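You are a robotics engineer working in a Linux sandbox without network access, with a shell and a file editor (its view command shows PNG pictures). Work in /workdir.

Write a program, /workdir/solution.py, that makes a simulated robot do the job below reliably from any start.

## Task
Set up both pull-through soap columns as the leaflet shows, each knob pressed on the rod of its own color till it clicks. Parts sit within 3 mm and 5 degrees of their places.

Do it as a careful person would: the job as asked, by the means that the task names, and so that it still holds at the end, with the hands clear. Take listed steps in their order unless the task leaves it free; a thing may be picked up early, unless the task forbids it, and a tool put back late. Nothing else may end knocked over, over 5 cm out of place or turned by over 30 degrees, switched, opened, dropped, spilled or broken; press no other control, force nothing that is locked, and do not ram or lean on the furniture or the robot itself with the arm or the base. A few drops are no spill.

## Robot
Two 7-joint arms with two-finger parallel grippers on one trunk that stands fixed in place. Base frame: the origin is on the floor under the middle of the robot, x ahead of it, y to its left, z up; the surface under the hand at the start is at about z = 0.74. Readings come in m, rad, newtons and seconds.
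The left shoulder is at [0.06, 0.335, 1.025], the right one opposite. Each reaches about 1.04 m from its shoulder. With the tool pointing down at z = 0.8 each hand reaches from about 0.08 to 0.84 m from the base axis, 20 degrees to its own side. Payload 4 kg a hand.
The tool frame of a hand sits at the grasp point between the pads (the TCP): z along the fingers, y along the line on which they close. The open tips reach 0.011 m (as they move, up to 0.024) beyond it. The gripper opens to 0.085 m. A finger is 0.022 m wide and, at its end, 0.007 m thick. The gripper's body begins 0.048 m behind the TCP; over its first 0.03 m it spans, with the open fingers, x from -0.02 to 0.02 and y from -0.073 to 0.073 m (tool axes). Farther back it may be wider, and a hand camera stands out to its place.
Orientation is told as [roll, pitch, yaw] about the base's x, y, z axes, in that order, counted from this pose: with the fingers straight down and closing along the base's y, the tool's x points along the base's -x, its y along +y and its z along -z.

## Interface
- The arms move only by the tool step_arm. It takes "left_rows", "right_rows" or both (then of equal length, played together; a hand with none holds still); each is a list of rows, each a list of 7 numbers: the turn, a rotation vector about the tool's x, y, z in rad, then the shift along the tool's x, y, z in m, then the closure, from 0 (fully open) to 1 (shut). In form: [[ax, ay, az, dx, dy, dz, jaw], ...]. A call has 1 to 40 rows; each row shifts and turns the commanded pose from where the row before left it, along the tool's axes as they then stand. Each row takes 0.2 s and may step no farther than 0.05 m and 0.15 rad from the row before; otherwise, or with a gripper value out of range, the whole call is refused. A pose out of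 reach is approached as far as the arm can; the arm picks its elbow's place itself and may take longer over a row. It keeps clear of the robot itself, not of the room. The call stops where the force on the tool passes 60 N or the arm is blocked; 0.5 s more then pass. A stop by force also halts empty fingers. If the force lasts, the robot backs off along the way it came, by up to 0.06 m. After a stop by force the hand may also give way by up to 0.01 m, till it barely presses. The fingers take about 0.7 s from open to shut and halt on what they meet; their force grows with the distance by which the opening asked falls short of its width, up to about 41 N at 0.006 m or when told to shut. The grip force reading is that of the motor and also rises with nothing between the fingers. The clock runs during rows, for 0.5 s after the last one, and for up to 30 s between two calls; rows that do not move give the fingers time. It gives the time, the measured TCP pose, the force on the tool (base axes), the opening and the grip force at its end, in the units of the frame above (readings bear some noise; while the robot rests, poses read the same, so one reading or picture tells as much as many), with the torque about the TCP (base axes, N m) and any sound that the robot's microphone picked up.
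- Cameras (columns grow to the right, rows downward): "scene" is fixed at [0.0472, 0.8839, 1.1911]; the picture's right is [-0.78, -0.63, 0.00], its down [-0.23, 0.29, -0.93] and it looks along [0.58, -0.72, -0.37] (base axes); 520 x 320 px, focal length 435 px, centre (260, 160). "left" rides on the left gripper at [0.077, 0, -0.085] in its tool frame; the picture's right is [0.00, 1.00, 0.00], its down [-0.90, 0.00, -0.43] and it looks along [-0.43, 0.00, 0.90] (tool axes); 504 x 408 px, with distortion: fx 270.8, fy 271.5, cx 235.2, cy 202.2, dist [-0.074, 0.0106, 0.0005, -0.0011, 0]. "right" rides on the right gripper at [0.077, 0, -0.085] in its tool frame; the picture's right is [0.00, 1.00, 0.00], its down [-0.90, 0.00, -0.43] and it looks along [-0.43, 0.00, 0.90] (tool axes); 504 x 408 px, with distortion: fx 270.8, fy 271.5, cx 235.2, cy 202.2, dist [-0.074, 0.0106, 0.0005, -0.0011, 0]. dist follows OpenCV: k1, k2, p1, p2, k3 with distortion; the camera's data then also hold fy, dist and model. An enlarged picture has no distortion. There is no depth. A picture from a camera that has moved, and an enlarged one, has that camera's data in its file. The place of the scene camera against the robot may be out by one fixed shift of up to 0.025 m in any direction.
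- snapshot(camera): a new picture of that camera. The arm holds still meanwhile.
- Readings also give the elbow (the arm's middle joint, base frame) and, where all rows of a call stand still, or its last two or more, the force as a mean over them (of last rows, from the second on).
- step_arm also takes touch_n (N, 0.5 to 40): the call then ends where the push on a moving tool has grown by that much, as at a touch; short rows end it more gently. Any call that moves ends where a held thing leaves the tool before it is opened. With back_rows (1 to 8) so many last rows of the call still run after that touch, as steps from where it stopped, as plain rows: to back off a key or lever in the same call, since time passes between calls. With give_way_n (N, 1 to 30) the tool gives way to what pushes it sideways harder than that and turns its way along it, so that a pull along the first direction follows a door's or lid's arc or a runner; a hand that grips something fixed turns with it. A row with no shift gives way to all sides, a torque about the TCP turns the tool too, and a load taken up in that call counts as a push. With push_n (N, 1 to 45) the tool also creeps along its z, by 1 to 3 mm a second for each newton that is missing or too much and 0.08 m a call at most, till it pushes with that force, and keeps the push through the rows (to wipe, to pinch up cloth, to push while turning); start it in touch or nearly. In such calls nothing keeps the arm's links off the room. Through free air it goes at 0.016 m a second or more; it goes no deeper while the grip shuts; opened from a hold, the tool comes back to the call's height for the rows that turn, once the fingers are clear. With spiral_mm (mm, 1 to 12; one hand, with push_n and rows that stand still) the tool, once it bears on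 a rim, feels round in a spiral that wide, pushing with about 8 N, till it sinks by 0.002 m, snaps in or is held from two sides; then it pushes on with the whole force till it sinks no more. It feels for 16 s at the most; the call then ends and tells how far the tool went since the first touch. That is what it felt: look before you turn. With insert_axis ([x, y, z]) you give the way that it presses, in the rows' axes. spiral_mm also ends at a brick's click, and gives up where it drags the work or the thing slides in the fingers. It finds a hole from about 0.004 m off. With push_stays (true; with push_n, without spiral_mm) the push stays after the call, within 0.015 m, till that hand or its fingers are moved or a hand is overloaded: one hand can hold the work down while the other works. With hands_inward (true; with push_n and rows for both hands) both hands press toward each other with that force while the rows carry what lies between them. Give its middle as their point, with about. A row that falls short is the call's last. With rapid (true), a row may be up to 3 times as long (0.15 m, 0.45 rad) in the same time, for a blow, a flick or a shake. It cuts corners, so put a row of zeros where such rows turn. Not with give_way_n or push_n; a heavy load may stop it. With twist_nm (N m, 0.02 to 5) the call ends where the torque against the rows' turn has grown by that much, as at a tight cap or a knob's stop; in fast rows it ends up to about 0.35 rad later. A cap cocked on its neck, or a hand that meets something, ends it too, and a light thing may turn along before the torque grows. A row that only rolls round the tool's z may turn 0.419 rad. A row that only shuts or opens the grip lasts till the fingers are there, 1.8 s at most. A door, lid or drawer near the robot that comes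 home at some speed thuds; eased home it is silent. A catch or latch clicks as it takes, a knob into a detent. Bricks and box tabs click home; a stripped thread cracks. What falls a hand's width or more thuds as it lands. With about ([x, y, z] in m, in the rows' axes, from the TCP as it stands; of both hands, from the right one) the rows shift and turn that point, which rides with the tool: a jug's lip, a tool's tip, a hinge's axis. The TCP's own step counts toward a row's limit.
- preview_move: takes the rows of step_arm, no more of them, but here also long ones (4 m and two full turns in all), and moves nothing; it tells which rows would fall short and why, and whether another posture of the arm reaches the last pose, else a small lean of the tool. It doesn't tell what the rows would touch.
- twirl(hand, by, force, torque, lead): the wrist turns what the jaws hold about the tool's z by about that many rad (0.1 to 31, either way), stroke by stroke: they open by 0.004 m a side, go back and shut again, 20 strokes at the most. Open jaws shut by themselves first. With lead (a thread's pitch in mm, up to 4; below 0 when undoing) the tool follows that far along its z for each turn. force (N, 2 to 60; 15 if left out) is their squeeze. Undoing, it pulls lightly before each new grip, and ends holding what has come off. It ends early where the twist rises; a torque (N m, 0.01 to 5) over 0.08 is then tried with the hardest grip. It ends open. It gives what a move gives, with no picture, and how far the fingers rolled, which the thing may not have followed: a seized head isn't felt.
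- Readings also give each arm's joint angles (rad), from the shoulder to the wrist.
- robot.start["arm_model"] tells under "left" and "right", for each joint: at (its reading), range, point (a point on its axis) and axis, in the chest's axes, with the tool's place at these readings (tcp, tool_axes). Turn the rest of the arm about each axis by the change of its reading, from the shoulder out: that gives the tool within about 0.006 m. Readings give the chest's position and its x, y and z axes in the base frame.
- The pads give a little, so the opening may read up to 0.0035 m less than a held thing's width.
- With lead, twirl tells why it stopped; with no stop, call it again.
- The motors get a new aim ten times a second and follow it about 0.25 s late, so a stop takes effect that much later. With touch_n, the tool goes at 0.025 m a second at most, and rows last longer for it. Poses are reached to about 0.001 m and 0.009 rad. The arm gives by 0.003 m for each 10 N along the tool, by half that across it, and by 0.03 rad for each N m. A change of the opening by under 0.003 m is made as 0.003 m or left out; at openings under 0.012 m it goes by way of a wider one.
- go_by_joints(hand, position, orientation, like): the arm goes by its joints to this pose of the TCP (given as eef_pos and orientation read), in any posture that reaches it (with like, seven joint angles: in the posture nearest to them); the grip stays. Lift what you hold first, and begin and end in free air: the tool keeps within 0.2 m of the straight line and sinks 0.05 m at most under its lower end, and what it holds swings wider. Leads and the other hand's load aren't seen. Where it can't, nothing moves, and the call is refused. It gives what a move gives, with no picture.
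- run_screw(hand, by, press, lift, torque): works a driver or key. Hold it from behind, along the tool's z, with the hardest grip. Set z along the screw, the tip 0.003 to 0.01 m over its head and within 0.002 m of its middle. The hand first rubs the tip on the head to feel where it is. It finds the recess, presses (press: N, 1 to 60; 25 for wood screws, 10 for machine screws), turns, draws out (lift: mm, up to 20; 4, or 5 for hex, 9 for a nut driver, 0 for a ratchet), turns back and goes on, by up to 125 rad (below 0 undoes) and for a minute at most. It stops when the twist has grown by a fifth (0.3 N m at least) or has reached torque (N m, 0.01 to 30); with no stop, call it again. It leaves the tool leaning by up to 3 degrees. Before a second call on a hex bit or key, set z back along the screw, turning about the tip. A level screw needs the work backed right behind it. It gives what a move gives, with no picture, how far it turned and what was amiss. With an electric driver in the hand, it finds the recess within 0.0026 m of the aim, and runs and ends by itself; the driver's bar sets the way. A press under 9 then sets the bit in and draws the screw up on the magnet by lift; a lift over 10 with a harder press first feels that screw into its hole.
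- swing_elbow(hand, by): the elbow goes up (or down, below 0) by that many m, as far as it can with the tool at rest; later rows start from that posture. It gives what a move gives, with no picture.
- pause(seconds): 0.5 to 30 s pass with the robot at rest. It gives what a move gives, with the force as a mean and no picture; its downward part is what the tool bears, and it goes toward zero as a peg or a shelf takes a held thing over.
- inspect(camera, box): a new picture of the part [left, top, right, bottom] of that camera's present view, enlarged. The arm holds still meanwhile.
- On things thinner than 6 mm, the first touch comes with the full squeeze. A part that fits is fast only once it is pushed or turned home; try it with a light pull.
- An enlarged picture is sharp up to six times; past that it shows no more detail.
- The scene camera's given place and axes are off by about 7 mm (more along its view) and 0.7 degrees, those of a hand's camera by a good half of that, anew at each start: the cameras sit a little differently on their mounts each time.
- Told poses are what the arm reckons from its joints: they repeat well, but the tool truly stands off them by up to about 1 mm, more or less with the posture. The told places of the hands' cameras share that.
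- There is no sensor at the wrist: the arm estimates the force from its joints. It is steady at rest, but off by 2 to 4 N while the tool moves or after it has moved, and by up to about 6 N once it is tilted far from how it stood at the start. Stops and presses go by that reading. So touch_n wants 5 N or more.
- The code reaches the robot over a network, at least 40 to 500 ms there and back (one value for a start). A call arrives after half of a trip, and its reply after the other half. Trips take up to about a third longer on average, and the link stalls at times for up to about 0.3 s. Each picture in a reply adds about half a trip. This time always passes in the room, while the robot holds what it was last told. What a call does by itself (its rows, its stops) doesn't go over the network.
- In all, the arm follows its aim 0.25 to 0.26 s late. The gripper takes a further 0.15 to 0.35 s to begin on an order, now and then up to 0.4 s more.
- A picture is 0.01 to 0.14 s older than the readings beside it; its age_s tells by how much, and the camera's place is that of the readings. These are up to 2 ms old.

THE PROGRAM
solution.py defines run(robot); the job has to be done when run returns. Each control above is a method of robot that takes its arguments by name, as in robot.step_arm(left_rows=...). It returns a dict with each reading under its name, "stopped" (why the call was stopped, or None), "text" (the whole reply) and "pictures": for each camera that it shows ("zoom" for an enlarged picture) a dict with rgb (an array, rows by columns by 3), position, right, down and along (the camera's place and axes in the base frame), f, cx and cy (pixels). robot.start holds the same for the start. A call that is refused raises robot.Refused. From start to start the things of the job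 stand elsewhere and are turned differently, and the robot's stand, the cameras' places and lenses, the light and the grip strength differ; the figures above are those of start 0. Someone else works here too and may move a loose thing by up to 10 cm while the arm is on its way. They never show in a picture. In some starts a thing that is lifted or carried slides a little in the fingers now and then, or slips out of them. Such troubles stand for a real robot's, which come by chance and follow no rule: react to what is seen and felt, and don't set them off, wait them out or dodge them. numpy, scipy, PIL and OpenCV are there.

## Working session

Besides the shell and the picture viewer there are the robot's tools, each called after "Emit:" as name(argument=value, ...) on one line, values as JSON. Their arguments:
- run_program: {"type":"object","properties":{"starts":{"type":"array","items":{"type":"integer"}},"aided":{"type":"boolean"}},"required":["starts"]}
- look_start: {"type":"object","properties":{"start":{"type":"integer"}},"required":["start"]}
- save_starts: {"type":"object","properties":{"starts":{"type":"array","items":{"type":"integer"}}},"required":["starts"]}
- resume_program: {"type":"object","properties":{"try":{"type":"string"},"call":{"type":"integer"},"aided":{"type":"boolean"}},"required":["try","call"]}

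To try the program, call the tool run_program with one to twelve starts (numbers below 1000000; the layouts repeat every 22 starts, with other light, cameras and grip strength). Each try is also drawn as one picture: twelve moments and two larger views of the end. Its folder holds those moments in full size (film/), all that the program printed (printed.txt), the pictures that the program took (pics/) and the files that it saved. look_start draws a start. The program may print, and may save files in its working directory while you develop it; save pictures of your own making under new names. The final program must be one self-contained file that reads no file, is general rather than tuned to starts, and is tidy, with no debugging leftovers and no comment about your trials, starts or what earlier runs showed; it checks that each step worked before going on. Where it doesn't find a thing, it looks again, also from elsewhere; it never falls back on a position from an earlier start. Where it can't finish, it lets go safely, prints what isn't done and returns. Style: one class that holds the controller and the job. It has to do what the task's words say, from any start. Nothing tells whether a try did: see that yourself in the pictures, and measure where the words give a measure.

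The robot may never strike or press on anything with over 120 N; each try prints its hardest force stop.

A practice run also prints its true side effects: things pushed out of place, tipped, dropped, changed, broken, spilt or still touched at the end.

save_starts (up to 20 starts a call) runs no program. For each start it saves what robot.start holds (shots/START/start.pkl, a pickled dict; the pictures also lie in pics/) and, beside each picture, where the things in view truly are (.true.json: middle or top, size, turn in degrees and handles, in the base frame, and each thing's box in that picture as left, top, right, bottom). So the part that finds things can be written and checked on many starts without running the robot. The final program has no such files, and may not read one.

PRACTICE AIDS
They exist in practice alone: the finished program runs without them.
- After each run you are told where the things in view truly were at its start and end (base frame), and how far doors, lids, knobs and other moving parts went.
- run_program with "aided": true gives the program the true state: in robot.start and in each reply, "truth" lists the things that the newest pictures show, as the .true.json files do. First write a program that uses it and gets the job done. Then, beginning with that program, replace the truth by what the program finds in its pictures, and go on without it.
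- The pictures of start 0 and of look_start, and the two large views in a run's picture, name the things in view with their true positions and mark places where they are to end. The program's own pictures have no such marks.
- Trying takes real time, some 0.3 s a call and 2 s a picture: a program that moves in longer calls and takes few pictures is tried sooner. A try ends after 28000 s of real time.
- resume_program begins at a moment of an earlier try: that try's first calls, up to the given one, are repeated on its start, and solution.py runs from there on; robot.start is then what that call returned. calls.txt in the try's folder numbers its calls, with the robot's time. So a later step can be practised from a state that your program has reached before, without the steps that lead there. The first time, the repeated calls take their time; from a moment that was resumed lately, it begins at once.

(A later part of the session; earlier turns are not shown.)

View /workdir/runs/017_start5/film/11_1343s.png

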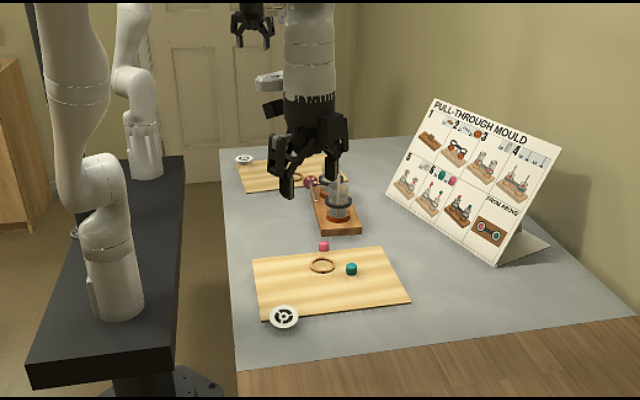

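View /workdir/runs/017_start20/film.png

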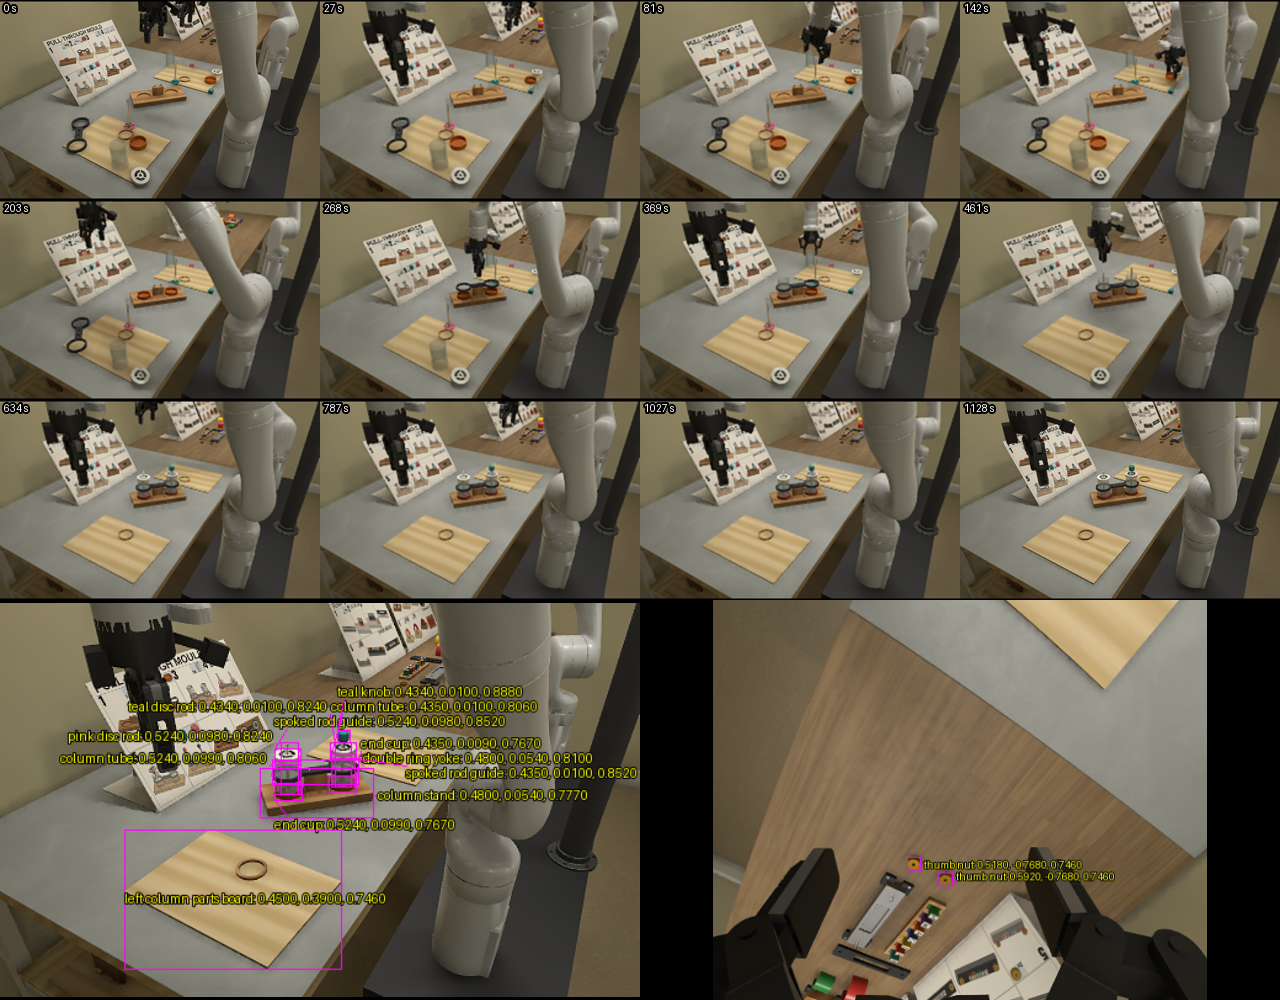

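```bash
cd /workdir && cat src/a_vision.py | sed -n 1,330p
```

```text
"""Sets up the two pull-through soap columns in the order that the leaflet shows.

Every thing on the table is a small model that is fitted to the edges and colours
in the pictures of the hand cameras. The cameras are calibrated on the stand. Each
part is measured before it is gripped, in the grip, and again where it has been put.
"""
import functools
import itertools
from types import SimpleNamespace as Record

import cv2
import numpy as np
from scipy.ndimage import uniform_filter1d
from scipy.optimize import least_squares, linprog
from scipy.spatial.transform import Rotation

MM = 1e-3
TABLE = 0.74
UP = np.array([0.0, 0.0, 1.0])
PARTS = ('cup', 'yoke', 'tube', 'rod', 'guide', 'knob')

# The plan of the table: the corner of the first cell, the cell's size and the cell count.
PLAN_CORNER = np.array([0.14, -0.68])
CELL = 2 * MM
PLAN_SIZE = (440, 680)


# ---------------------------------------------------------------- geometry

def rotation(vector):
    return cv2.Rodrigues(np.array(vector, float))[0]


def rotation_vector(matrix):
    return Rotation.from_matrix(matrix).as_rotvec()


def unit(vectors):
    return vectors / (np.linalg.norm(vectors, axis=-1, keepdims=True) + 1e-12)


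def frame(axes=np.eye(3), origin=(0, 0, 0)):
    pose = np.eye(4)
    pose[:3, :3], pose[:3, 3] = axes, origin
    return pose


def inverse(pose):
    return frame(pose[:3, :3].T, -pose[:3, :3].T @ pose[:3, 3])


def apply(pose, points):
    return np.asarray(points) @ pose[:3, :3].T + pose[:3, 3]


def shifted(pose, shift):
    return frame(pose[:3, :3], pose[:3, 3] + shift)


def nudged(pose, step, pivot):
    """The pose shifted by step[:3] and turned by step[3:] about the pivot."""
    turn = rotation(step[3:])
    return frame(turn @ pose[:3, :3], turn @ (pose[:3, 3] - pivot) + pivot + step[:3])


def swing(start, end):
    """The rotation vector that takes one direction to another by the shortest way."""
    axis = np.cross(start, end)
    return unit(axis) * np.arctan2(np.linalg.norm(axis), np.dot(start, end))


def tilt_of(pose):
    return np.arccos(np.clip(pose[2, 2], -1, 1))


def way_of(pose):
    tilt = tilt_of(pose)
    return 'upright' if tilt < 0.9 else 'lying' if tilt < 2.3 else 'inverted'


def heading_of(pose):
    return np.arctan2(pose[1, 0], pose[0, 0])


def wrapped(angle, period=2 * np.pi):
    return (angle + period / 2) % period - period / 2


def ramp(value, zero, one):
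    return np.clip((value - zero) / (one - zero), 0, 1)


# ---------------------------------------------------------------- models, in mm

def disc(radius, low, high, x=0):
    return x, 0, radius, radius, low, high, 1


def block(half_x, half_y, low, high, x=0, y=0):
    return x, y, half_x, half_y, low, high, 0


def circle(radius, z, x=0, count=16):
    angle = np.arange(count) * 2 * np.pi / count
    return np.stack([x + radius * np.cos(angle), radius * np.sin(angle), np.full(count, z)], 1)


def lattice(xs, ys, zs):
    return np.array(list(itertools.product(xs, ys, zs)), float)


def rectangle(half_x, half_y, z, share=0.92):
    a, b = half_x * share, half_y * share
    return ([((-a, s * half_y, z), (a, s * half_y, z)) for s in (-1, 1)]
            + [((s * half_x, -b, z), (s * half_x, b, z)) for s in (-1, 1)])


def corners(solid):
    """The points whose hull is the solid."""
    x, y, half_x, half_y, low, high, is_round = solid
    if is_round:
        return np.vstack([circle(half_x, z, x, 24) for z in (low, high)])
    return lattice((x - half_x, x + half_x), (y - half_y, y + half_y), (low, high))


def surface(solids, spacing):
    """Points all over the solids, at most so many m apart."""
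    points = []
    for x, y, half_x, half_y, low, high, is_round in solids:
        xs, ys, zs = (np.linspace(a, b, int((b - a) / spacing) + 2)
                      for a, b in ((x - half_x, x + half_x), (y - half_y, y + half_y), (low, high)))
        if is_round:
            points += [circle(radius, z, x, int(7 * radius / spacing) + 4) for z in zs
                       for radius in (np.arange(half_x, 0, -spacing) if z in (low, high) else [half_x])]
        else:
            points += [lattice(xs[[0, -1]], ys, zs), lattice(xs, ys[[0, -1]], zs), lattice(xs, ys, zs[[0, -1]])]
    return np.unique(np.vstack(points), axis=0)


def model(solids, holes=(), rims=(), lines=(), barrels=(), dome=(), marks=(), spacing=3.0, **facts):
    """A shape: its solids less its holes, the edges that it shows, and marks that bear its colour.

    A rim is (x, radius, z), a barrel (x, radius, low, high) and the dome a profile of (radius, z).
    """
    points, tangents = [np.zeros((0, 3))], [np.zeros((0, 3))]
    for x, radius, z in rims:
        ring = circle(radius, z, x, max(10, round(2 * np.pi * radius / spacing)))
        points.append(ring)
        tangents.append(np.cross(UP, ring - [x, 0, z]))
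    for start, end in np.reshape(lines, (-1, 2, 3)):
        points.append(np.linspace(start, end, max(3, round(np.linalg.norm(end - start) / spacing))))
        tangents.append(np.tile(end - start, (len(points[-1]), 1)))
    to_metres = np.array([MM] * 6 + [1])
    solids = np.reshape(solids, (-1, 7)) * to_metres
    hull = np.vstack([corners(solid) for solid in solids])
    centre = (hull.min(0) + hull.max(0)) / 2
    return Record(solids=solids, holes=np.reshape(holes, (-1, 7)) * to_metres, hull=hull, centre=centre,
                  size=np.linalg.norm(hull - centre, axis=1).max(), spacing=spacing * MM,
                  points=np.vstack(points) * MM, tangents=unit(np.vstack(tangents)),
                  barrels=np.reshape(barrels, (-1, 4)) * MM, dome=np.reshape(dome, (-1, 2)) * MM,
                  marks=np.reshape(marks, (-1, 3)) * MM, **facts)


def both(*rows):
    """Rows that begin with an x, each at that x and at its mirror image."""
    return [(side * row[0], *row[1:]) for row in rows for side in (-1, 1)]


def fingertip(opening):
    """How far the fingers reach beyond the TCP at this opening, in m."""
    return np.sqrt(0.057 ** 2 - (opening / 2 - 0.0058) ** 2) - 0.0326


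def finger_solids(opening):
    tip, inner = fingertip(opening) / MM, opening / MM / 2
    return [block(half_x, (outer - start) / 2, tip - back, tip - front, y=side * (inner + (outer + start) / 2))
            for half_x, start, outer, front, back in ((11, 0, 7.5, 0, 18), (12, 0, 18, 18, 38), (19, -4, 31, 38, 68))
            for side in (-1, 1)] + [block(21, 50 + inner * 0.55, -95, -48)]


# level: the height of the edges by which a thing is first found. is_round: a turn about its axis is no change.
SHAPES = {
    'stand': model([block(119.7, 51.8, 0, 24), block(24, 10.5, 24, 66), *both(disc(3, 66, 75, 14))],
                   holes=both(disc(30.2, 18, 40, 64)), rims=both((64, 29.7, 18), (64, 31.64, 24), (14, 1.8, 75)),
                   lines=rectangle(119.45, 51.6, 24) + rectangle(23.8, 10.3, 65.6, 0.8), spacing=4,
                   marks=lattice(np.linspace(-110, 110, 12), np.linspace(-42, 42, 5), [20]),
                   level=24, is_round=False),
    'board': model([block(110, 155, 0, 6)], lines=rectangle(110, 155, 6), spacing=10,
                   marks=lattice(np.linspace(-100, 100, 9), np.linspace(-145, 145, 12), [6]),
                   level=6, is_round=False),
    'ring': model([disc(29, 0, 12)], holes=[disc(23, 6, 13)], rims=[(0, 29, 12), (0, 23, 12), (0, 29, 6), (0, 23, 6)],
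                  marks=circle(26, 12, count=32), level=12, is_round=True),
    'leaflet': model([block(96.5 - x / 2, 210, 0, (x + 12) * 1.98, x / 2) for x in range(0, 133, 11)],
                     lines=[((-96.5, -200, 1), (-96.5, 200, 1)), ((37.5, -200, 265), (37.5, 200, 265)),
                            *[((-96.5, y, 1), (37.5, y, 265)) for y in (-210, 210)]], spacing=10,
                     marks=[(-96.5 + 0.506 * z, y, z) for z in (3, 10) for y in range(-200, 201, 10)],
                     level=3, is_round=False),
    'cup': model([disc(29.7, 0, 20)], holes=[disc(26.5, 4, 21)], barrels=[(0, 29.7, 3, 18)],
                 rims=[(0, 29.7, 20), (0, 29.7, 1.1), (0, 27.68, 20), (0, 26.5, 4)],
                 marks=np.vstack([circle(24, 10, count=24), circle(12, 10, count=12)]), level=20, is_round=True),
    'yoke': model([block(38, 12.05, 0, 8.8), *both(disc(34, 0, 8.8, 64))],
                  holes=both(disc(26.9, -1, 10, 64), disc(3.6, -1, 10, 14)),
                  rims=both((64, 34, 8.5), (64, 34, 0.3), (64, 28, 8.8), (64, 26.9, 0), (14, 4.67, 8.8), (14, 3.6, 0)),
                  lines=[((-29, y, z), (29, y, z)) for y in (-12.05, 12.05) for z in (0.3, 8.5)],
                  marks=np.vstack([circle(30.5, 6, -64, 24), circle(30.5, 6, 64, 24),
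                                   lattice(range(-28, 29, 8), (-8, 8), [6])]), level=9, is_round=False),
    'tube': model([disc(25.8, 0, 90)], holes=[disc(23.4, -1, 91)], barrels=[(0, 25.8, 4, 86)],
                  rims=[(0, 25.8, 90), (0, 23.4, 90), (0, 25.8, 0), (0, 23.4, 0)],
                  marks=np.vstack([circle(24, z, count=20) for z in range(5, 90, 10)]), level=90, is_round=True),
    'rod': model([disc(22.1, 0, 2.5), disc(4, 2.5, 125)], rims=[(0, 22.1, 2.5), (0, 22.1, 0), (0, 2.7, 126)],
                 barrels=[(0, 4, 12, 123)], marks=circle(19, 2, count=24), level=3, is_round=True),
    'guide': model([disc(28, 6, 15), disc(23, 0, 6)], holes=[disc(18, -1, 16)], barrels=[(0, 28, 7, 14)],
                   rims=[(0, 28, 15), (0, 28, 6), (0, 18, 15), (0, 9.5, 15), (0, 4.6, 15), (0, 23, 0), (0, 18, 0)],
                   marks=circle(23, 11, count=24), level=15, is_round=True),
    'rod top': model([disc(4, 100, 124.6)], rims=[(0, 2.7, 126), (0, 4, 124.6)], barrels=[(0, 4, 102, 124)],
                     spacing=1, level=126, is_round=True),
    'knob': model([disc(11.6, 0, 2), disc(12.5, 2, 17.3), disc(9.5, 17.3, 21)], holes=[disc(5.5, -1, 3)],
                  rims=[(0, 5.5, 0)], spacing=1.4,
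                  dome=[(11.6, 0), (12.5, 2), (12.5, 16.8), (11.8, 18.6), (10.1, 20.2), (5.5, 21.8), (0, 22.3)],
                  marks=np.vstack([circle(8.5, 4, count=10), circle(8.5, 15, count=10)]), level=14, is_round=True),
}


def new_thing(kind, colour, pose=None, shape=None):
    return Record(kind=kind, colour=colour, shape=shape or SHAPES[kind], pose=pose, match=0.0, evidence=0.0,
                  was_lifted=False)


def moved(thing, pose):
    return Record(**{**vars(thing), 'pose': pose})


def by_edges(thing):
    """The thing, to be told by its edges alone if the hand's shadow would change its colour."""
    return Record(**{**vars(thing), 'colour': None if thing.colour in ('white', 'black') else thing.colour})


def among(thing, things):
    return any(thing is other for other in things)


def centre_of(thing):
    return apply(thing.pose, thing.shape.centre)


def pivot_of(thing):
    return apply(thing.pose, UP * thing.shape.level * MM)


def gap(one, other):
    return np.linalg.norm(centre_of(one) - centre_of(other))


def overlap(one, other, depth):
    """The share of one thing's surface that lies inside the other thing by more than that depth."""
    def within(solids, inset):
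        x, y, half_x, half_y, low, high, is_round = solids.T[..., None]
        x, y = abs(points[:, 0] - x), abs(points[:, 1] - y)
        beyond = np.where(is_round, np.hypot(x, y) - half_x, np.maximum(x - half_x, y - half_y))
        return (np.maximum(beyond, np.maximum(low - points[:, 2], points[:, 2] - high)) < -inset).any(0)

    points = apply(inverse(other.pose) @ one.pose, surface(one.shape.solids, 6 * MM))
    return (within(other.shape.solids, depth) & ~within(other.shape.holes, -depth)).mean()


def hides(shape, points, eye, margin):
    """Which points the shape, grown by the margin, hides from the eye; all in the shape's own frame."""
    reach = np.linalg.norm(eye - points, axis=1)
    dx, dy, dz = ((eye - points) / reach[:, None] + 1e-9).T

    def slab(start, step, low, high):
        ends = (low - start) / step, (high - start) / step
        return np.minimum(*ends), np.maximum(*ends)

    def passage(solids, grow):
        x, y, half_x, half_y, low, high, is_round = solids.T[..., None]
        x, y, half_x, half_y = points[:, 0] - x, points[:, 1] - y, half_x + grow, half_y + grow
        (x0, x1), (y0, y1) = slab(x, dx, -half_x, half_x), slab(y, dy, -half_y, half_y)
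        z0, z1 = slab(points[:, 2], dz, low - grow, high + grow)
        flat = dx * dx + dy * dy
        middle = -(x * dx + y * dy) / flat
        half = np.sqrt(np.maximum(middle ** 2 - (x * x + y * y - half_x ** 2) / flat, 0))
        return (np.maximum(np.where(is_round, middle - half, np.maximum(x0, y0)), np.maximum(z0, 0)),
                np.minimum(np.where(is_round, middle + half, np.minimum(x1, y1)), np.minimum(z1, reach)))

    enter, leave = passage(shape.solids, margin)
    inside = leave - enter
    if len(shape.holes):
        start, end = passage(shape.holes, -margin)
        inside -= np.maximum(np.minimum(leave[:, None], end) - np.maximum(enter[:, None], start), 0).sum(1)
    return (inside > 0.1 * MM).any(0)


def outline(shape, eye):
    """Points on the shape's edges and silhouettes that the eye sees, and their tangents."""
    points, tangents = [shape.points], [shape.tangents]
    for x, radius, low, high in shape.barrels:
        bearing = np.arctan2(eye[1], eye[0] - x)
        spread = np.arccos(min(1, radius / (np.hypot(eye[0] - x, eye[1]) + 1e-9)))
        heights = np.linspace(low, high, max(2, round((high - low) / shape.spacing)))
        for angle in (bearing - spread, bearing + spread) if spread > 0.2 else ():
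            points.append(lattice([x + radius * np.cos(angle)], [radius * np.sin(angle)], heights))
            tangents.append(np.tile(UP, (len(heights), 1)))
    points, tangents = np.vstack(points), np.vstack(tangents)
    seen = ~hides(shape, points, eye, -0.2 * MM)
    points, tangents = points[seen], tangents[seen]
    if len(shape.dome):
        limb = limb_of(shape, eye)
        points, tangents = np.vstack([points, limb]), np.vstack([tangents, unit(np.roll(limb, 1, 0) - np.roll(limb, -1, 0))])
    return points, tangents


def limb_of(shape, eye, count=56):
    """Evenly spaced points on the silhouette of a convex, round body."""
    skin = (circle(1, 0, count=48)[:, None] * shape.dome[:, :1] + UP * shape.dome[:, 1:]).reshape(-1, 3)
    local = (skin - eye) @ rotation(swing(UP, unit(shape.centre - eye) + 1e-9))
    flat = (local[:, :2] / np.maximum(local[:, 2:], MM)).astype(np.float32)
    ring = cv2.convexHull(flat, returnPoints=False)[:, 0]
    ring = np.r_[ring, ring[0]]
    length = np.r_[0, np.cumsum(np.linalg.norm(np.diff(flat[ring], axis=0), axis=1))]
    return np.stack([np.interp(np.arange(count) / count * length[-1], length, column) for column in skin[ring].T], 1)


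# ---------------------------------------------------------------- pictures

def new_view(picture, hand, blockers):
    """A picture, with the things in it that ride on the hand."""
    axes = Rotation.from_matrix(np.transpose([picture['right'], picture['down'], picture['along']])).as_matrix()
    told = frame(axes, picture['position'])
    rgb = np.asarray(picture['rgb'], np.uint8)
```

```bash
cd /workdir && cat src/a_vision.py | sed -n 330,760p; cat dev/sv.py dev/t11.py
```

```text
    rgb = np.asarray(picture['rgb'], np.uint8)
    return Record(hand=hand, told=told, camera=told, f=picture['f'], middle=np.array([picture['cx'], picture['cy']]) - 0.5,
                  rgb=rgb, size=np.array(rgb.shape[1::-1]), edges=edge_field(smoothed(rgb)), novel=True,
                  blockers=blockers, gray=None, cache={})


def smoothed(rgb):
    return cv2.GaussianBlur(rgb.astype(np.float32), (0, 0), 0.7)


def project(view, points):
    local = apply(inverse(view.camera), points)
    return view.middle + view.f * local[..., :2] / np.maximum(local[..., 2:], 1e-3)


def sample(image, pixels):
    pixels = pixels.astype(np.float32)
    return cv2.remap(image, pixels[..., 0], pixels[..., 1], cv2.INTER_LINEAR, borderMode=cv2.BORDER_REPLICATE)


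def in_sight(view, points, others):
    """Which points lie in the picture with none of the other things before them."""
    pixels, eye = project(view, points), view.camera[:3, 3]
    seen = ((pixels > 4) & (pixels < view.size - 5)).all(1)
    for other in [*view.blockers, *others]:
        if not seen.any():
            break
        offset = centre_of(other) - eye
        if np.linalg.norm(np.cross(unit(points[seen] - eye), offset), axis=1).min() < other.shape.size + 2 * MM:
            back = inverse(other.pose)
            margin = {'hand': 1.0, 'table': -3.0, 'board': -1.0, 'ring': -0.5}.get(other.kind, 0.5) * MM
            seen[seen] = ~hides(other.shape, apply(back, points[seen]), apply(back, eye), margin)
    return seen


def tint(image, gray, colour):
    """How much each pixel has the colour, from 0 to 1, judged against the gray of the table."""
    red, green, blue = np.log((image + 4) / (gray.astype(np.float32) + 4)).transpose(2, 0, 1)
    warm, yellow, light = red - green, green - blue, np.maximum(red, green)
    if colour == 'orange':
        return ramp(warm, 0.34, 0.48) * ramp(yellow, 0.1, 0.25)
    if colour == 'brown':
        return ramp(warm, 0.17, 0.24) * ramp(warm, 0.55, 0.42) * ramp(yellow, 0.15, 0.25) * ramp(light, -0.9, -0.5)
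    if colour == 'tan':
        return ramp(warm, 0.04, 0.09) * ramp(warm, 0.24, 0.18) * ramp(yellow, 0.1, 0.18) * ramp(light, -0.4, -0.1)
    if colour == 'pink':
        return ramp(warm, 0.15, 0.3) * ramp(yellow, 0.12, 0.0)
    if colour == 'teal':
        return ramp(warm, -0.12, -0.25)
    if colour == 'gray':
        return ramp(np.hypot(warm, yellow), 0.12, 0.07) * ramp(abs(light), 0.7, 0.5)
    if colour == 'white':
        return ramp(np.hypot(warm, yellow), 0.2, 0.1) * ramp(light, -0.05, min(0.3, np.log(255 / gray.max())))
    return ramp(np.hypot(warm, yellow), 0.25, 0.12) * ramp(light, -0.3, -0.6)


def edge_field(image):
    """The directions of sharp edges as doubled angles: about 1 long on an edge, near 0 in grain and soft shade."""
    detail = image - cv2.GaussianBlur(image, (0, 0), 3)
    gx, gy = cv2.Sobel(detail, -1, 1, 0), cv2.Sobel(detail, -1, 0, 1)
    xx, yy, xy = (cv2.GaussianBlur(cv2.transform(a * b, np.ones((1, 3))), (0, 0), 0.7)
                  for a, b in ((gx, gx), (gy, gy), (gx, gy)))
    energy = xx + yy
    grain = float(np.percentile(energy[::3, ::3], 40))
    scale = np.maximum(energy, 0.15 * cv2.dilate(energy, np.ones((7, 7)))) + 3 * grain + 4
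    return np.dstack([xx - yy, 2 * xy]) / scale[..., None]


def layer(view, name, blur):
    """The view's image, its edge field or one of its tints, blurred by about that many pixels."""
    key = name, 0 if blur < 1.2 else min(16, 2 ** round(np.log2(blur)))
    if key not in view.cache:
        if key[1]:
            view.cache[key] = cv2.GaussianBlur(layer(view, name, 0), (0, 0), key[1])
        elif name == 'image':
            view.cache[key] = smoothed(view.rgb)
        elif name == 'edges':
            view.cache[key] = view.edges * view.novel
        else:
            view.cache[key] = tint(layer(view, 'image', 0), view.gray, name)
    return view.cache[key]


# ---------------------------------------------------------------- fitting a model to pictures

def trace(thing, view, others):
    """Where the thing's edges and marks lie in the view, and how they move with its pose."""
    eye, axes, pivot = view.camera[:3, 3], view.camera[:3, :3], pivot_of(thing)
    points, tangents = outline(thing.shape, apply(inverse(thing.pose), eye))
    count = len(points)
    points = apply(thing.pose, np.vstack([points, thing.shape.marks]))
    seen = in_sight(view, points, others)
    tangents, points = tangents[seen[:count]] @ thing.pose[:3, :3].T, points[seen]
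    if len(tangents) < 8:
        return None
    local = (points - eye) @ axes
    by_shift = (axes.T[:2] - (local[:, :2] / local[:, 2:])[..., None] * axes[:, 2]) * (view.f / local[:, 2, None, None])
    along = unit((by_shift[:len(tangents)] @ tangents[..., None])[..., 0])
    normals = along[:, ::-1] * [-1, 1]
    return Record(view=view, points=points, pixels=project(view, points), count=len(normals), normals=normals,
                  doubled=np.stack([normals[:, 0] ** 2 - normals[:, 1] ** 2, 2 * normals.prod(1)], 1),
                  motion=np.concatenate([by_shift, np.cross((points - pivot)[:, None], by_shift)], 2),
                  scale=view.f / np.median(local[:, 2]), share=seen[:count].mean())


def traces(thing, views, others):
    return [found for found in (trace(thing, view, others) for view in views) if found]


def agreement(thing, found, steps, blur):
    """For each small change of the pose: how well the edges agree, and how well the colour does."""
    edges, colours = [], [np.zeros((len(steps), 0))]
    for part in found:
        pixels = part.pixels + (steps @ part.motion.reshape(-1, 6).T).reshape(len(steps), -1, 2)
        field = sample(layer(part.view, 'edges', blur * part.scale), pixels[:, :part.count])
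        edges.append(field[..., 0] * part.doubled[:, 0] + field[..., 1] * part.doubled[:, 1])
        if thing.colour and len(part.pixels) > part.count:
            colours.append(sample(layer(part.view, thing.colour, blur * part.scale), pixels[:, part.count:]))
    colours = np.hstack(colours)
    return np.hstack(edges).mean(1), colours.mean(1) if colours.size else np.ones(len(steps))


def freedom(thing, doubt):
    """The pose's doubts (sideways, height, tilt, heading) as columns of steps; a round thing has no spin."""
    sideways, height, tilt, heading = doubt
    turns = thing.pose[:3, :3] * [tilt, tilt, 1e-6 if thing.shape.is_round else heading]
    return np.block([[np.diag([sideways, sideways, height]), np.zeros((3, 3))], [np.zeros((3, 3)), turns]])


def search(thing, views, others, doubt):
    """The pose near the thing's that agrees best with the pictures, by random steps that grow shorter."""
    random, drift = np.random.default_rng(0), np.zeros(6)
    lever = 0.6 * np.linalg.norm(thing.shape.hull - UP * thing.shape.level * MM, axis=1).max()
    limits = np.array(doubt)[[0, 0, 1, 2, 2, 3]] * [1, 1, 1, lever, lever, 0 if thing.shape.is_round else lever]
    stride = max(limits[0], min(limits.max(), 2 * limits[0]))
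    while stride > 0.5 * MM:
        found, basis = traces(thing, views, others), freedom(thing, doubt)
        if not found:
            break
        best = np.zeros(6)
        for share in (1, 0.6):
            trials = random.normal(size=(300, 6)) * np.minimum(1, stride * share / (limits + 1e-9))
            trials = best + np.vstack([np.zeros(6), trials])
            edges, colours = agreement(thing, found, trials @ basis.T, 0.45 * stride)
            best = trials[np.argmax(edges + 0.3 * colours - 0.004 * ((drift + trials) ** 2).sum(1))]
        thing, drift, stride = moved(thing, nudged(thing.pose, basis @ best, pivot_of(thing))), drift + best, stride * 0.62
    return thing


def edge_offsets(part, reach):
    """How far along its normal each point's edge lies in the picture, in pixels, and which have one."""
    steps = np.arange(-reach - 1, reach + 1.01, 0.5)
    normals, line = part.normals[:, None], part.pixels[:part.count, None]
    profile = sum(sample(layer(part.view, 'image', 0), line + normals * steps[:, None] + side * normals[..., ::-1] * [-1, 1])
                  for side in (-1.5, 0, 1.5)) / 3
    slope = np.linalg.norm(profile[:, 2:] - profile[:, :-2], axis=2)
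    before, here, after = slope[:, :-2], slope[:, 1:-1], slope[:, 2:]
    merit = ((here > before) & (here >= after) & (here > 2)) * np.sqrt(here) * np.exp(-2 * (steps[2:-2] / reach) ** 2)
    peak = np.arange(part.count), merit.argmax(1)
    fine = 0.25 * (before - after)[peak] / np.minimum((before - 2 * here + after)[peak], -1e-6)
    return steps[2:-2][peak[1]] + np.clip(fine, -0.5, 0.5), merit[peak] > 0


def refine(thing, views, others, doubt):
    """The pose by least squares on the edges, with how well it then agrees with the pictures."""
    drift = np.zeros(6)
    for reach in np.array([1.6, 1.2, 0.9, 0.7, 0.5, 0.5]) * MM:
        found, basis = traces(thing, views, others), freedom(thing, doubt)
        if not found:
            break
        rows, offsets, widths = [], [], []
        for part in found:
            pixels = max(2.0, np.round(reach * part.scale))
            offset, valid = edge_offsets(part, pixels)
            rows.append((part.normals[:, None] @ part.motion[:part.count])[valid, 0] @ basis)
            offsets.append(offset[valid])
            widths.append(np.full(valid.sum(), max(0.6, pixels / 4)))
        rows, offsets, widths, step = np.vstack(rows), np.hstack(offsets), np.hstack(widths), np.zeros(6)
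        for _ in range(4):
            weighted = rows.T / (widths ** 2 + (offsets - rows @ step) ** 2)
            step = np.linalg.solve(weighted @ rows + np.eye(6), weighted @ offsets - drift)
        thing, drift = moved(thing, nudged(thing.pose, basis @ step, pivot_of(thing))), drift + step
    return judged(thing, views, others)


def support(found):
    """The share of the traced outlines that has an edge along it, however faint."""
    along = [(sample(part.view.edges, part.pixels[None, :part.count])[0] * part.doubled).sum(1) for part in found]
    return np.clip(uniform_filter1d(np.hstack(along), 9) / 0.15, -1, 1).mean()


def judged(thing, views, others):
    """The thing with its match (1 is perfect) and with the evidence for it, which grows with what is seen."""
    thing, found = moved(thing, thing.pose), traces(thing, views, others)
    thing.match, thing.evidence = 0.0, 0.0
    if found:
        edges, colours = agreement(thing, found, np.zeros((1, 6)), 0)
        thing.match = edges[0] * ramp(colours[0], 0.05, 0.4)
        if thing.kind == 'tube':
            thing.match = 0.3 * thing.match + 0.55 * support(found) ** 3
        thing.evidence = (thing.match - 0.3) * sum(part.count for part in found)
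    return thing


def fit(thing, views, others, doubt):
    found = refine(search(thing, views, others, doubt), views, others, doubt)
    for view in views:
        view.cache.clear()
    return found


def likeliest(fits):
    return max(fits, default=None, key=lambda found: found.evidence)


# ---------------------------------------------------------------- searching the table

def to_cells(points):
    return (np.asarray(points)[..., :2] - PLAN_CORNER) / CELL


def plan_points(height):
    return np.dstack([*(np.indices(PLAN_SIZE) * CELL + PLAN_CORNER[:, None, None]), np.full(PLAN_SIZE, height)])


def silhouettes(view, things, grow):
    """The pixels that these things cover, and so many more around them."""
    mask = np.zeros(view.size[::-1], np.uint8)
    for thing in things:
        for solid in thing.shape.solids:
            pixels = project(view, apply(thing.pose, corners(solid)))
            cv2.fillConvexPoly(mask, cv2.convexHull(np.rint(np.clip(pixels, -2e4, 2e4)).astype(np.int32)), 1)
    return cv2.dilate(mask, np.ones((2 * grow + 1, 2 * grow + 1))) > 0


def unexplained(view, things):
    """The view without what the hand and the known things account for."""
    solid = [thing for thing in things if thing.kind not in ('table', 'board')]
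    free = ~silhouettes(view, solid + view.blockers, 3)
    rims = np.zeros(free.shape, bool)
    for flat in things:
        if flat.kind in ('table', 'board'):
            area = silhouettes(view, [flat], 2)
            rims |= area & (cv2.erode(area.astype(np.uint8), np.ones((11, 11))) == 0)
    return Record(**{**vars(view), 'cache': {}, 'free': free, 'novel': (free & ~rims)[..., None]})


def table_gray(views):
    """The colour of the bare table top in these views."""
    colours = []
    for view in views:
        points = lattice(np.arange(0.35, 0.7, 0.01), np.arange(-0.5, 0.5, 0.01), [TABLE])
        colours.extend(sample(smoothed(view.rgb), project(view, points[in_sight(view, points, [])])[None])[0])
    colours = np.array(colours)
    return np.median(colours[(np.ptp(colours, axis=1) < 0.28 * colours.max(1)) & (colours.max(1) > 50)], 0)


def table_plan(views, height, colour):
    """The views' edge fields and their tint of that colour, laid over each other on the plane at that height.

    Clear plastic has no colour; the strength of the edges, which its glints raise, stands in for it.
    """
    layers, cover = np.zeros((*PLAN_SIZE, 3), np.float32), np.full(PLAN_SIZE, 0.5, np.float32)
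    for view in views:
        pixels = project(view, plan_points(height))
        valid = ((pixels > 2) & (pixels < view.size - 3)).all(2)
        valid &= sample(view.free.astype(np.float32), pixels) > 0.5
        field = sample(layer(view, 'edges', 0), pixels)[valid]
        angle = np.arctan2(field[:, 1], field[:, 0]) / 2
        across = [(np.gradient(pixels, axis=axis)[valid] * np.c_[np.cos(angle), np.sin(angle)]).sum(1) for axis in (0, 1)]
        angle, strength = 2 * np.arctan2(across[1], across[0]), np.hypot(*field.T)
        tone = sample(layer(view, colour, 0), pixels)[valid] if colour else 0 * angle
        layers[valid] += np.c_[strength * np.cos(angle), strength * np.sin(angle), tone]
        cover += valid
        view.cache.clear()
    cosine, sine, tone = cv2.split(cv2.GaussianBlur(layers / cover[..., None], (0, 0), 0.7))
    return cosine, sine, tone if colour else np.hypot(cosine, sine)


def table_top(views):
    """The table as a thing: the rectangle around all the gray that the views show."""
    bare = (table_plan([unexplained(view, []) for view in views], TABLE, 'gray')[2] > 0.35).astype(np.uint8)
    _, labels, sizes, _ = cv2.connectedComponentsWithStats(cv2.morphologyEx(bare, cv2.MORPH_OPEN, np.ones((9, 9))))
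    cells = np.argwhere((labels > 0) & (sizes[labels, cv2.CC_STAT_AREA] > 5000)).astype(np.float32)
    middle, size, angle = cv2.minAreaRect(cells)
    pose = frame(rotation(UP * np.radians(angle)), [*(PLAN_CORNER + np.array(middle) * CELL), TABLE])
    return new_thing('table', 'gray', pose, model([block(*np.array(size) * CELL / MM / 2, -1, 0)]))


def lies_over(flat, points, margin=0.0):
    """Which of the points lie over the flat thing, that far or farther inside its edge."""
    return (abs(apply(inverse(flat.pose), points)[..., :2]) < flat.shape.solids[0, 2:4] - margin).all(-1)


def resting_tilt(kind, way):
    return np.radians({'upright': 0, 'lying': 98 if kind in ('rod', 'knob') else 91, 'inverted': 180}[way])


def floor_under(points, things):
    """The height of the table, of a board or of a board's ring under each point."""
    floor = np.full(len(points), TABLE)
    for thing in things:
        if thing.kind == 'board':
            floor[lies_over(thing, points)] += 6 * MM
        elif thing.kind == 'ring':
            floor[abs(np.linalg.norm((points - thing.pose[:3, 3])[:, :2], axis=1) - 0.026) < 0.003] += 6 * MM
    return floor


def settled(thing, others):
    """The thing as it would rest there: on the table, on a board or across an edge."""
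    axis, origin, tilt = thing.pose[:3, 2], thing.pose[:3, 3], resting_tilt(thing.kind, way_of(thing.pose))
    axes = rotation(swing(axis, unit(axis * [1, 1, 0]) * np.sin(tilt) + UP * np.cos(tilt))) @ thing.pose[:3, :3]
    foot = surface(thing.shape.solids, MM) @ axes.T
    foot = foot[foot[:, 2] < foot[:, 2].min() + 7 * MM]
    floor = floor_under(origin + foot, others)
    *slope, height = linprog([*(axes @ thing.shape.centre)[:2], 1], -np.c_[foot[:, :2], np.ones(len(foot))],
                             foot[:, 2] - floor, bounds=[np.array([-0.4, 0.4]) * (np.ptp(floor) > 0)] * 2 + [(None, None)]).x
    return moved(thing, frame(rotation(swing(UP, unit(UP - [*slope, 0]))) @ axes, [*origin[:2], height]))


def response(shape, pose, height, layers):
    """For each cell of the plan, how well the shape fits there; a lone straight edge counts for little."""
    half = int(shape.size / CELL) + 10

    def filtered(plane, points, values):
        kernel = np.zeros((2 * half + 1, 2 * half + 1), np.float32)
        np.add.at(kernel, tuple(np.rint(points[:, :2] / CELL + half).astype(int).T), values)
        return cv2.filter2D(plane, -1, kernel, borderType=cv2.BORDER_CONSTANT)

    points, tangents = outline(shape, apply(inverse(pose), [0, 0, 3]))
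    points, tangents, marks = apply(pose, points), tangents @ pose[:3, :3].T, apply(pose, shape.marks)
    near = abs(points[:, 2] - height) < (15 if way_of(pose) == 'upright' else 30) * MM
    points, angles = points[near], 2 * np.arctan2(tangents[near, 0], -tangents[near, 1])
    side = np.linalg.svd(points[:, :2], full_matrices=False)[0].sum(1) > 0
    one, other = (np.maximum(sum(filtered(plane, points[mask], wave(angles[mask]) / len(angles))
                                 for plane, wave in zip(layers, (np.cos, np.sin))), 0) for mask in (side, ~side))
    total = 0.25 * (one + other) + 1.5 * np.sqrt(one * other)
    if len(marks):
        area = np.zeros((2 * half + 1, 2 * half + 1), np.uint8)
        cv2.fillConvexPoly(area, cv2.convexHull(np.rint(marks[:, 1::-1] / CELL + half).astype(np.int32)), 1)
        around = (np.argwhere(cv2.dilate(area, np.ones((19, 19))) > cv2.dilate(area, np.ones((11, 11)))) - half) * CELL
        total += filtered(layers[2], np.vstack([marks[:, :2], around]),
                          np.r_[np.full(len(marks), 1 / len(marks)), np.full(len(around), -0.8 / len(around))])
    return total


def resting(shape, axes, point):
    """The pose in which the shape, so turned, has its middle over the point and its lowest part level with it."""
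    return frame(axes, point - axes @ shape.centre * [1, 1, 0] - UP * (shape.hull @ axes[2]).min())


def candidates(thing, way, views, region, floor, count):
    """The likeliest poses of the thing, resting in that way at that height, among the plan's cells in the region."""
    shape, turns = thing.shape, attitudes(thing.kind, way)
    poses = [resting(shape, axes, UP * floor) for axes in turns]
    height = apply(poses[0], UP * shape.level * MM if way == 'upright' else shape.centre)[2]
    layers = table_plan(views, height, thing.colour)
    best, which, found = np.zeros(PLAN_SIZE), np.zeros(PLAN_SIZE, int), []
    for index, pose in enumerate(poses):
        merit = response(shape, pose, height, layers) * region
        best, which = np.maximum(best, merit), np.where(merit > best, index, which)
    for _ in range(count):
        cell = np.unravel_index(best.argmax(), PLAN_SIZE)
        if best[cell] > 0.05:
            found.append(shifted(poses[which[cell]], [*(PLAN_CORNER + np.array(cell) * CELL), 0]))
        cv2.circle(best, cell[::-1], max(8, int(shape.size / CELL) // 3 + 3), -1, -1)
    return found


def attitudes(kind, way):
    """The turns in which a thing may rest in that way."""
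    if kind == 'leaflet':
        headings = range(-45, 46, 5)
    elif way == 'lying':
        headings = range(0, 180 if kind == 'tube' else 360, 10)
    else:
        headings = [0] if SHAPES[kind].is_round else range(0, 180, 6)
    return [rotation(UP * heading) @ rotation([0, resting_tilt(kind, way), 0]) for heading in np.radians(headings)]


def clearest(thing, views, others, count):
    """The views, each from a place of its own, that show the thing best."""
    chosen = []
    for part in sorted(traces(thing, views, others), key=lambda part: -part.share * np.sqrt(part.scale)):
        if all(np.linalg.norm(part.view.camera[:3, 3] - view.camera[:3, 3]) > 0.01 for view in chosen):
            chosen.append(part.view)
    return chosen[:count]


def other_attitudes(thing):
    """The thing at its present place in the other ways in which it could rest or lean there."""
    present, way = thing.pose[:3, :3], way_of(thing.pose)
    turns = [rotation(0.3 * axis) @ present for axis in circle(1, 0, count=4)]
    if way == 'lying' or not thing.shape.is_round:
        turns += [rotation(UP * angle) @ present for angle in (-0.12, 0.12)]
    if way == 'upright':
        turns += [rotation(swing(present[:, 2], UP)) @ present]
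    if thing.kind in ('cup', 'guide', 'knob'):
        turns += attitudes(thing.kind, 'upright') + attitudes(thing.kind, 'inverted')
    if thing.kind == 'knob':
        turns += attitudes('knob', 'lying')[::4]
    anchor = UP * thing.shape.level * MM if way == 'upright' and thing.kind in ('tube', 'rod') else thing.shape.centre
    return [moved(thing, frame(axes, apply(thing.pose, anchor) - axes @ anchor)) for axes in turns]


def levelled(pose):
    return frame(rotation(UP * heading_of(pose)), [*pose[:2, 3], TABLE])


def mount_correction(stand, sightings):
    """The camera's true pose in its told one, from views of the stand that were each fitted on their own."""
    def as_pose(values):
        return frame(rotation(values[3:]), values[:3])

    def residuals(values):
        mount, place, *slips = values.reshape(-1, 6) * doubts
        pose, parts = nudged(level, place, level[:3, 3]), [values]
        for (seen, part), slip in zip(sightings, slips):
            view = Record(**{**vars(part.view), 'camera': part.view.told @ as_pose(slip) @ as_pose(mount)})
            pixels = project(view, apply(pose @ inverse(seen.pose), part.points[:part.count]))
            parts.append(((pixels - part.pixels[:part.count]) * part.normals).sum(1) / 0.6)
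        return np.hstack(parts)

    level = levelled(stand.pose)
    doubts = np.array([[4, 4, 4, 7, 7, 7], [20, 20, 0.4, 0.1, 0.1, 100]] + [[0.4] * 3 + [1.2] * 3] * len(sightings)) * MM
    mount, place = least_squares(residuals, np.zeros(doubts.size), method='lm').x.reshape(-1, 6)[:2] * doubts[:2]
    return as_pose(mount), nudged(level, place, level[:3, 3])
import sys,time,pickle; sys.path[:0]=['/workdir/dev','/workdir/src']
import full as V
from full import *
from mont import mont
def load(run,k):
    d=pickle.load(open(f'/workdir/runs/{run}/survey{k}.pkl','rb'))
    for v in d['views']:
        v.rgb=cv2.imdecode(v.rgb,1); v.edges=edge_field(smoothed(v.rgb)); v.cache={}
    j=ColumnSetup.__new__(ColumnSetup); j.things=d['things']; j.table=d['table']; j.steps=d['steps']; j.surveys=k
    for t in j.things: t.shape=SHAPES[t.kind]
    j.leaflet,j.stand=j.things[:2]
    j.arms=[Record(name=n,side=s,load=None,shoulder=np.array([0.06,0.335*s,1.025])) for n,s in(('left',1),('right',-1))]
    return j,d['views'],d['truth']
def crop(vw,c,half,n=300,t=None,others=()):
    u=project(vw,np.array(c)[None])[0]; d=apply(inverse(vw.camera),np.array(c))[2]; h=half*vw.f/d
    M=np.array([[2*h/n,0,u[0]-h],[0,2*h/n,u[1]-h]])
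    im=cv2.warpAffine(vw.rgb,M,(n,n),flags=cv2.INTER_CUBIC|cv2.WARP_INVERSE_MAP)
    p=t and trace(t,vw,others)
    if p:
        for q in (p.pixels[:p.count]-(u-h))*n/2/h: cv2.circle(im,(int(q[0]*16),int(q[1]*16)),10,(0,255,0),-1,cv2.LINE_AA,4)
    return im
"random fallen poses, planner only"
import sys,io,contextlib; sys.path[:0]=['/workdir/dev','/workdir/src']
from mock import *
for seed in range(int(sys.argv[1]),int(sys.argv[2])):
    g=np.random.default_rng(seed); n=seed%22; r,j=load(n)
    kind,way=[('tube','lying'),('rod','lying'),('knob','lying'),('knob','inverted'),('cup','inverted'),('guide','inverted'),('cup','lying')][seed%7]
    k=g.choice([i for i,s in enumerate(j.steps) if s.kind==kind])
    for s in j.steps[:k]: s.part=j.choose_part(s); s.part.pose=j.seat(s); s.done=True
    step=j.steps[k]; p=j.choose_part(step); ground=relief(j.others(p)); p0=centre_of(p)
    while True:
        pt=p0+(centre_of(j.stand)-p0)*g.uniform(.1,.9)+g.normal(size=3)*.06; pt[2]=TABLE
        q=settled(moved(p,resting(p.shape,rotation(UP*g.uniform(0,7))@rotation([0,resting_tilt(kind,way),0]),pt)),[b for b in j.others() if b.kind=='board'])
        if lies_over(j.table,pt,.03) and look_up(ground.tight,apply(q.pose,surface(q.shape.solids,.004))).max()<TABLE+.007: break
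    j.adopt(p,q); j.steps=j.steps[:k+1]; t=time.time(); out=io.StringIO()
    with contextlib.redirect_stdout(out):
        try: j.run()
        except SystemExit: pass
    print(seed,kind,way,pt[:2].round(2),j.msg[2:],'OK' if step.done else 'FAIL '+out.getvalue()[:40],f'{time.time()-t:.0f}s',flush=True)
```

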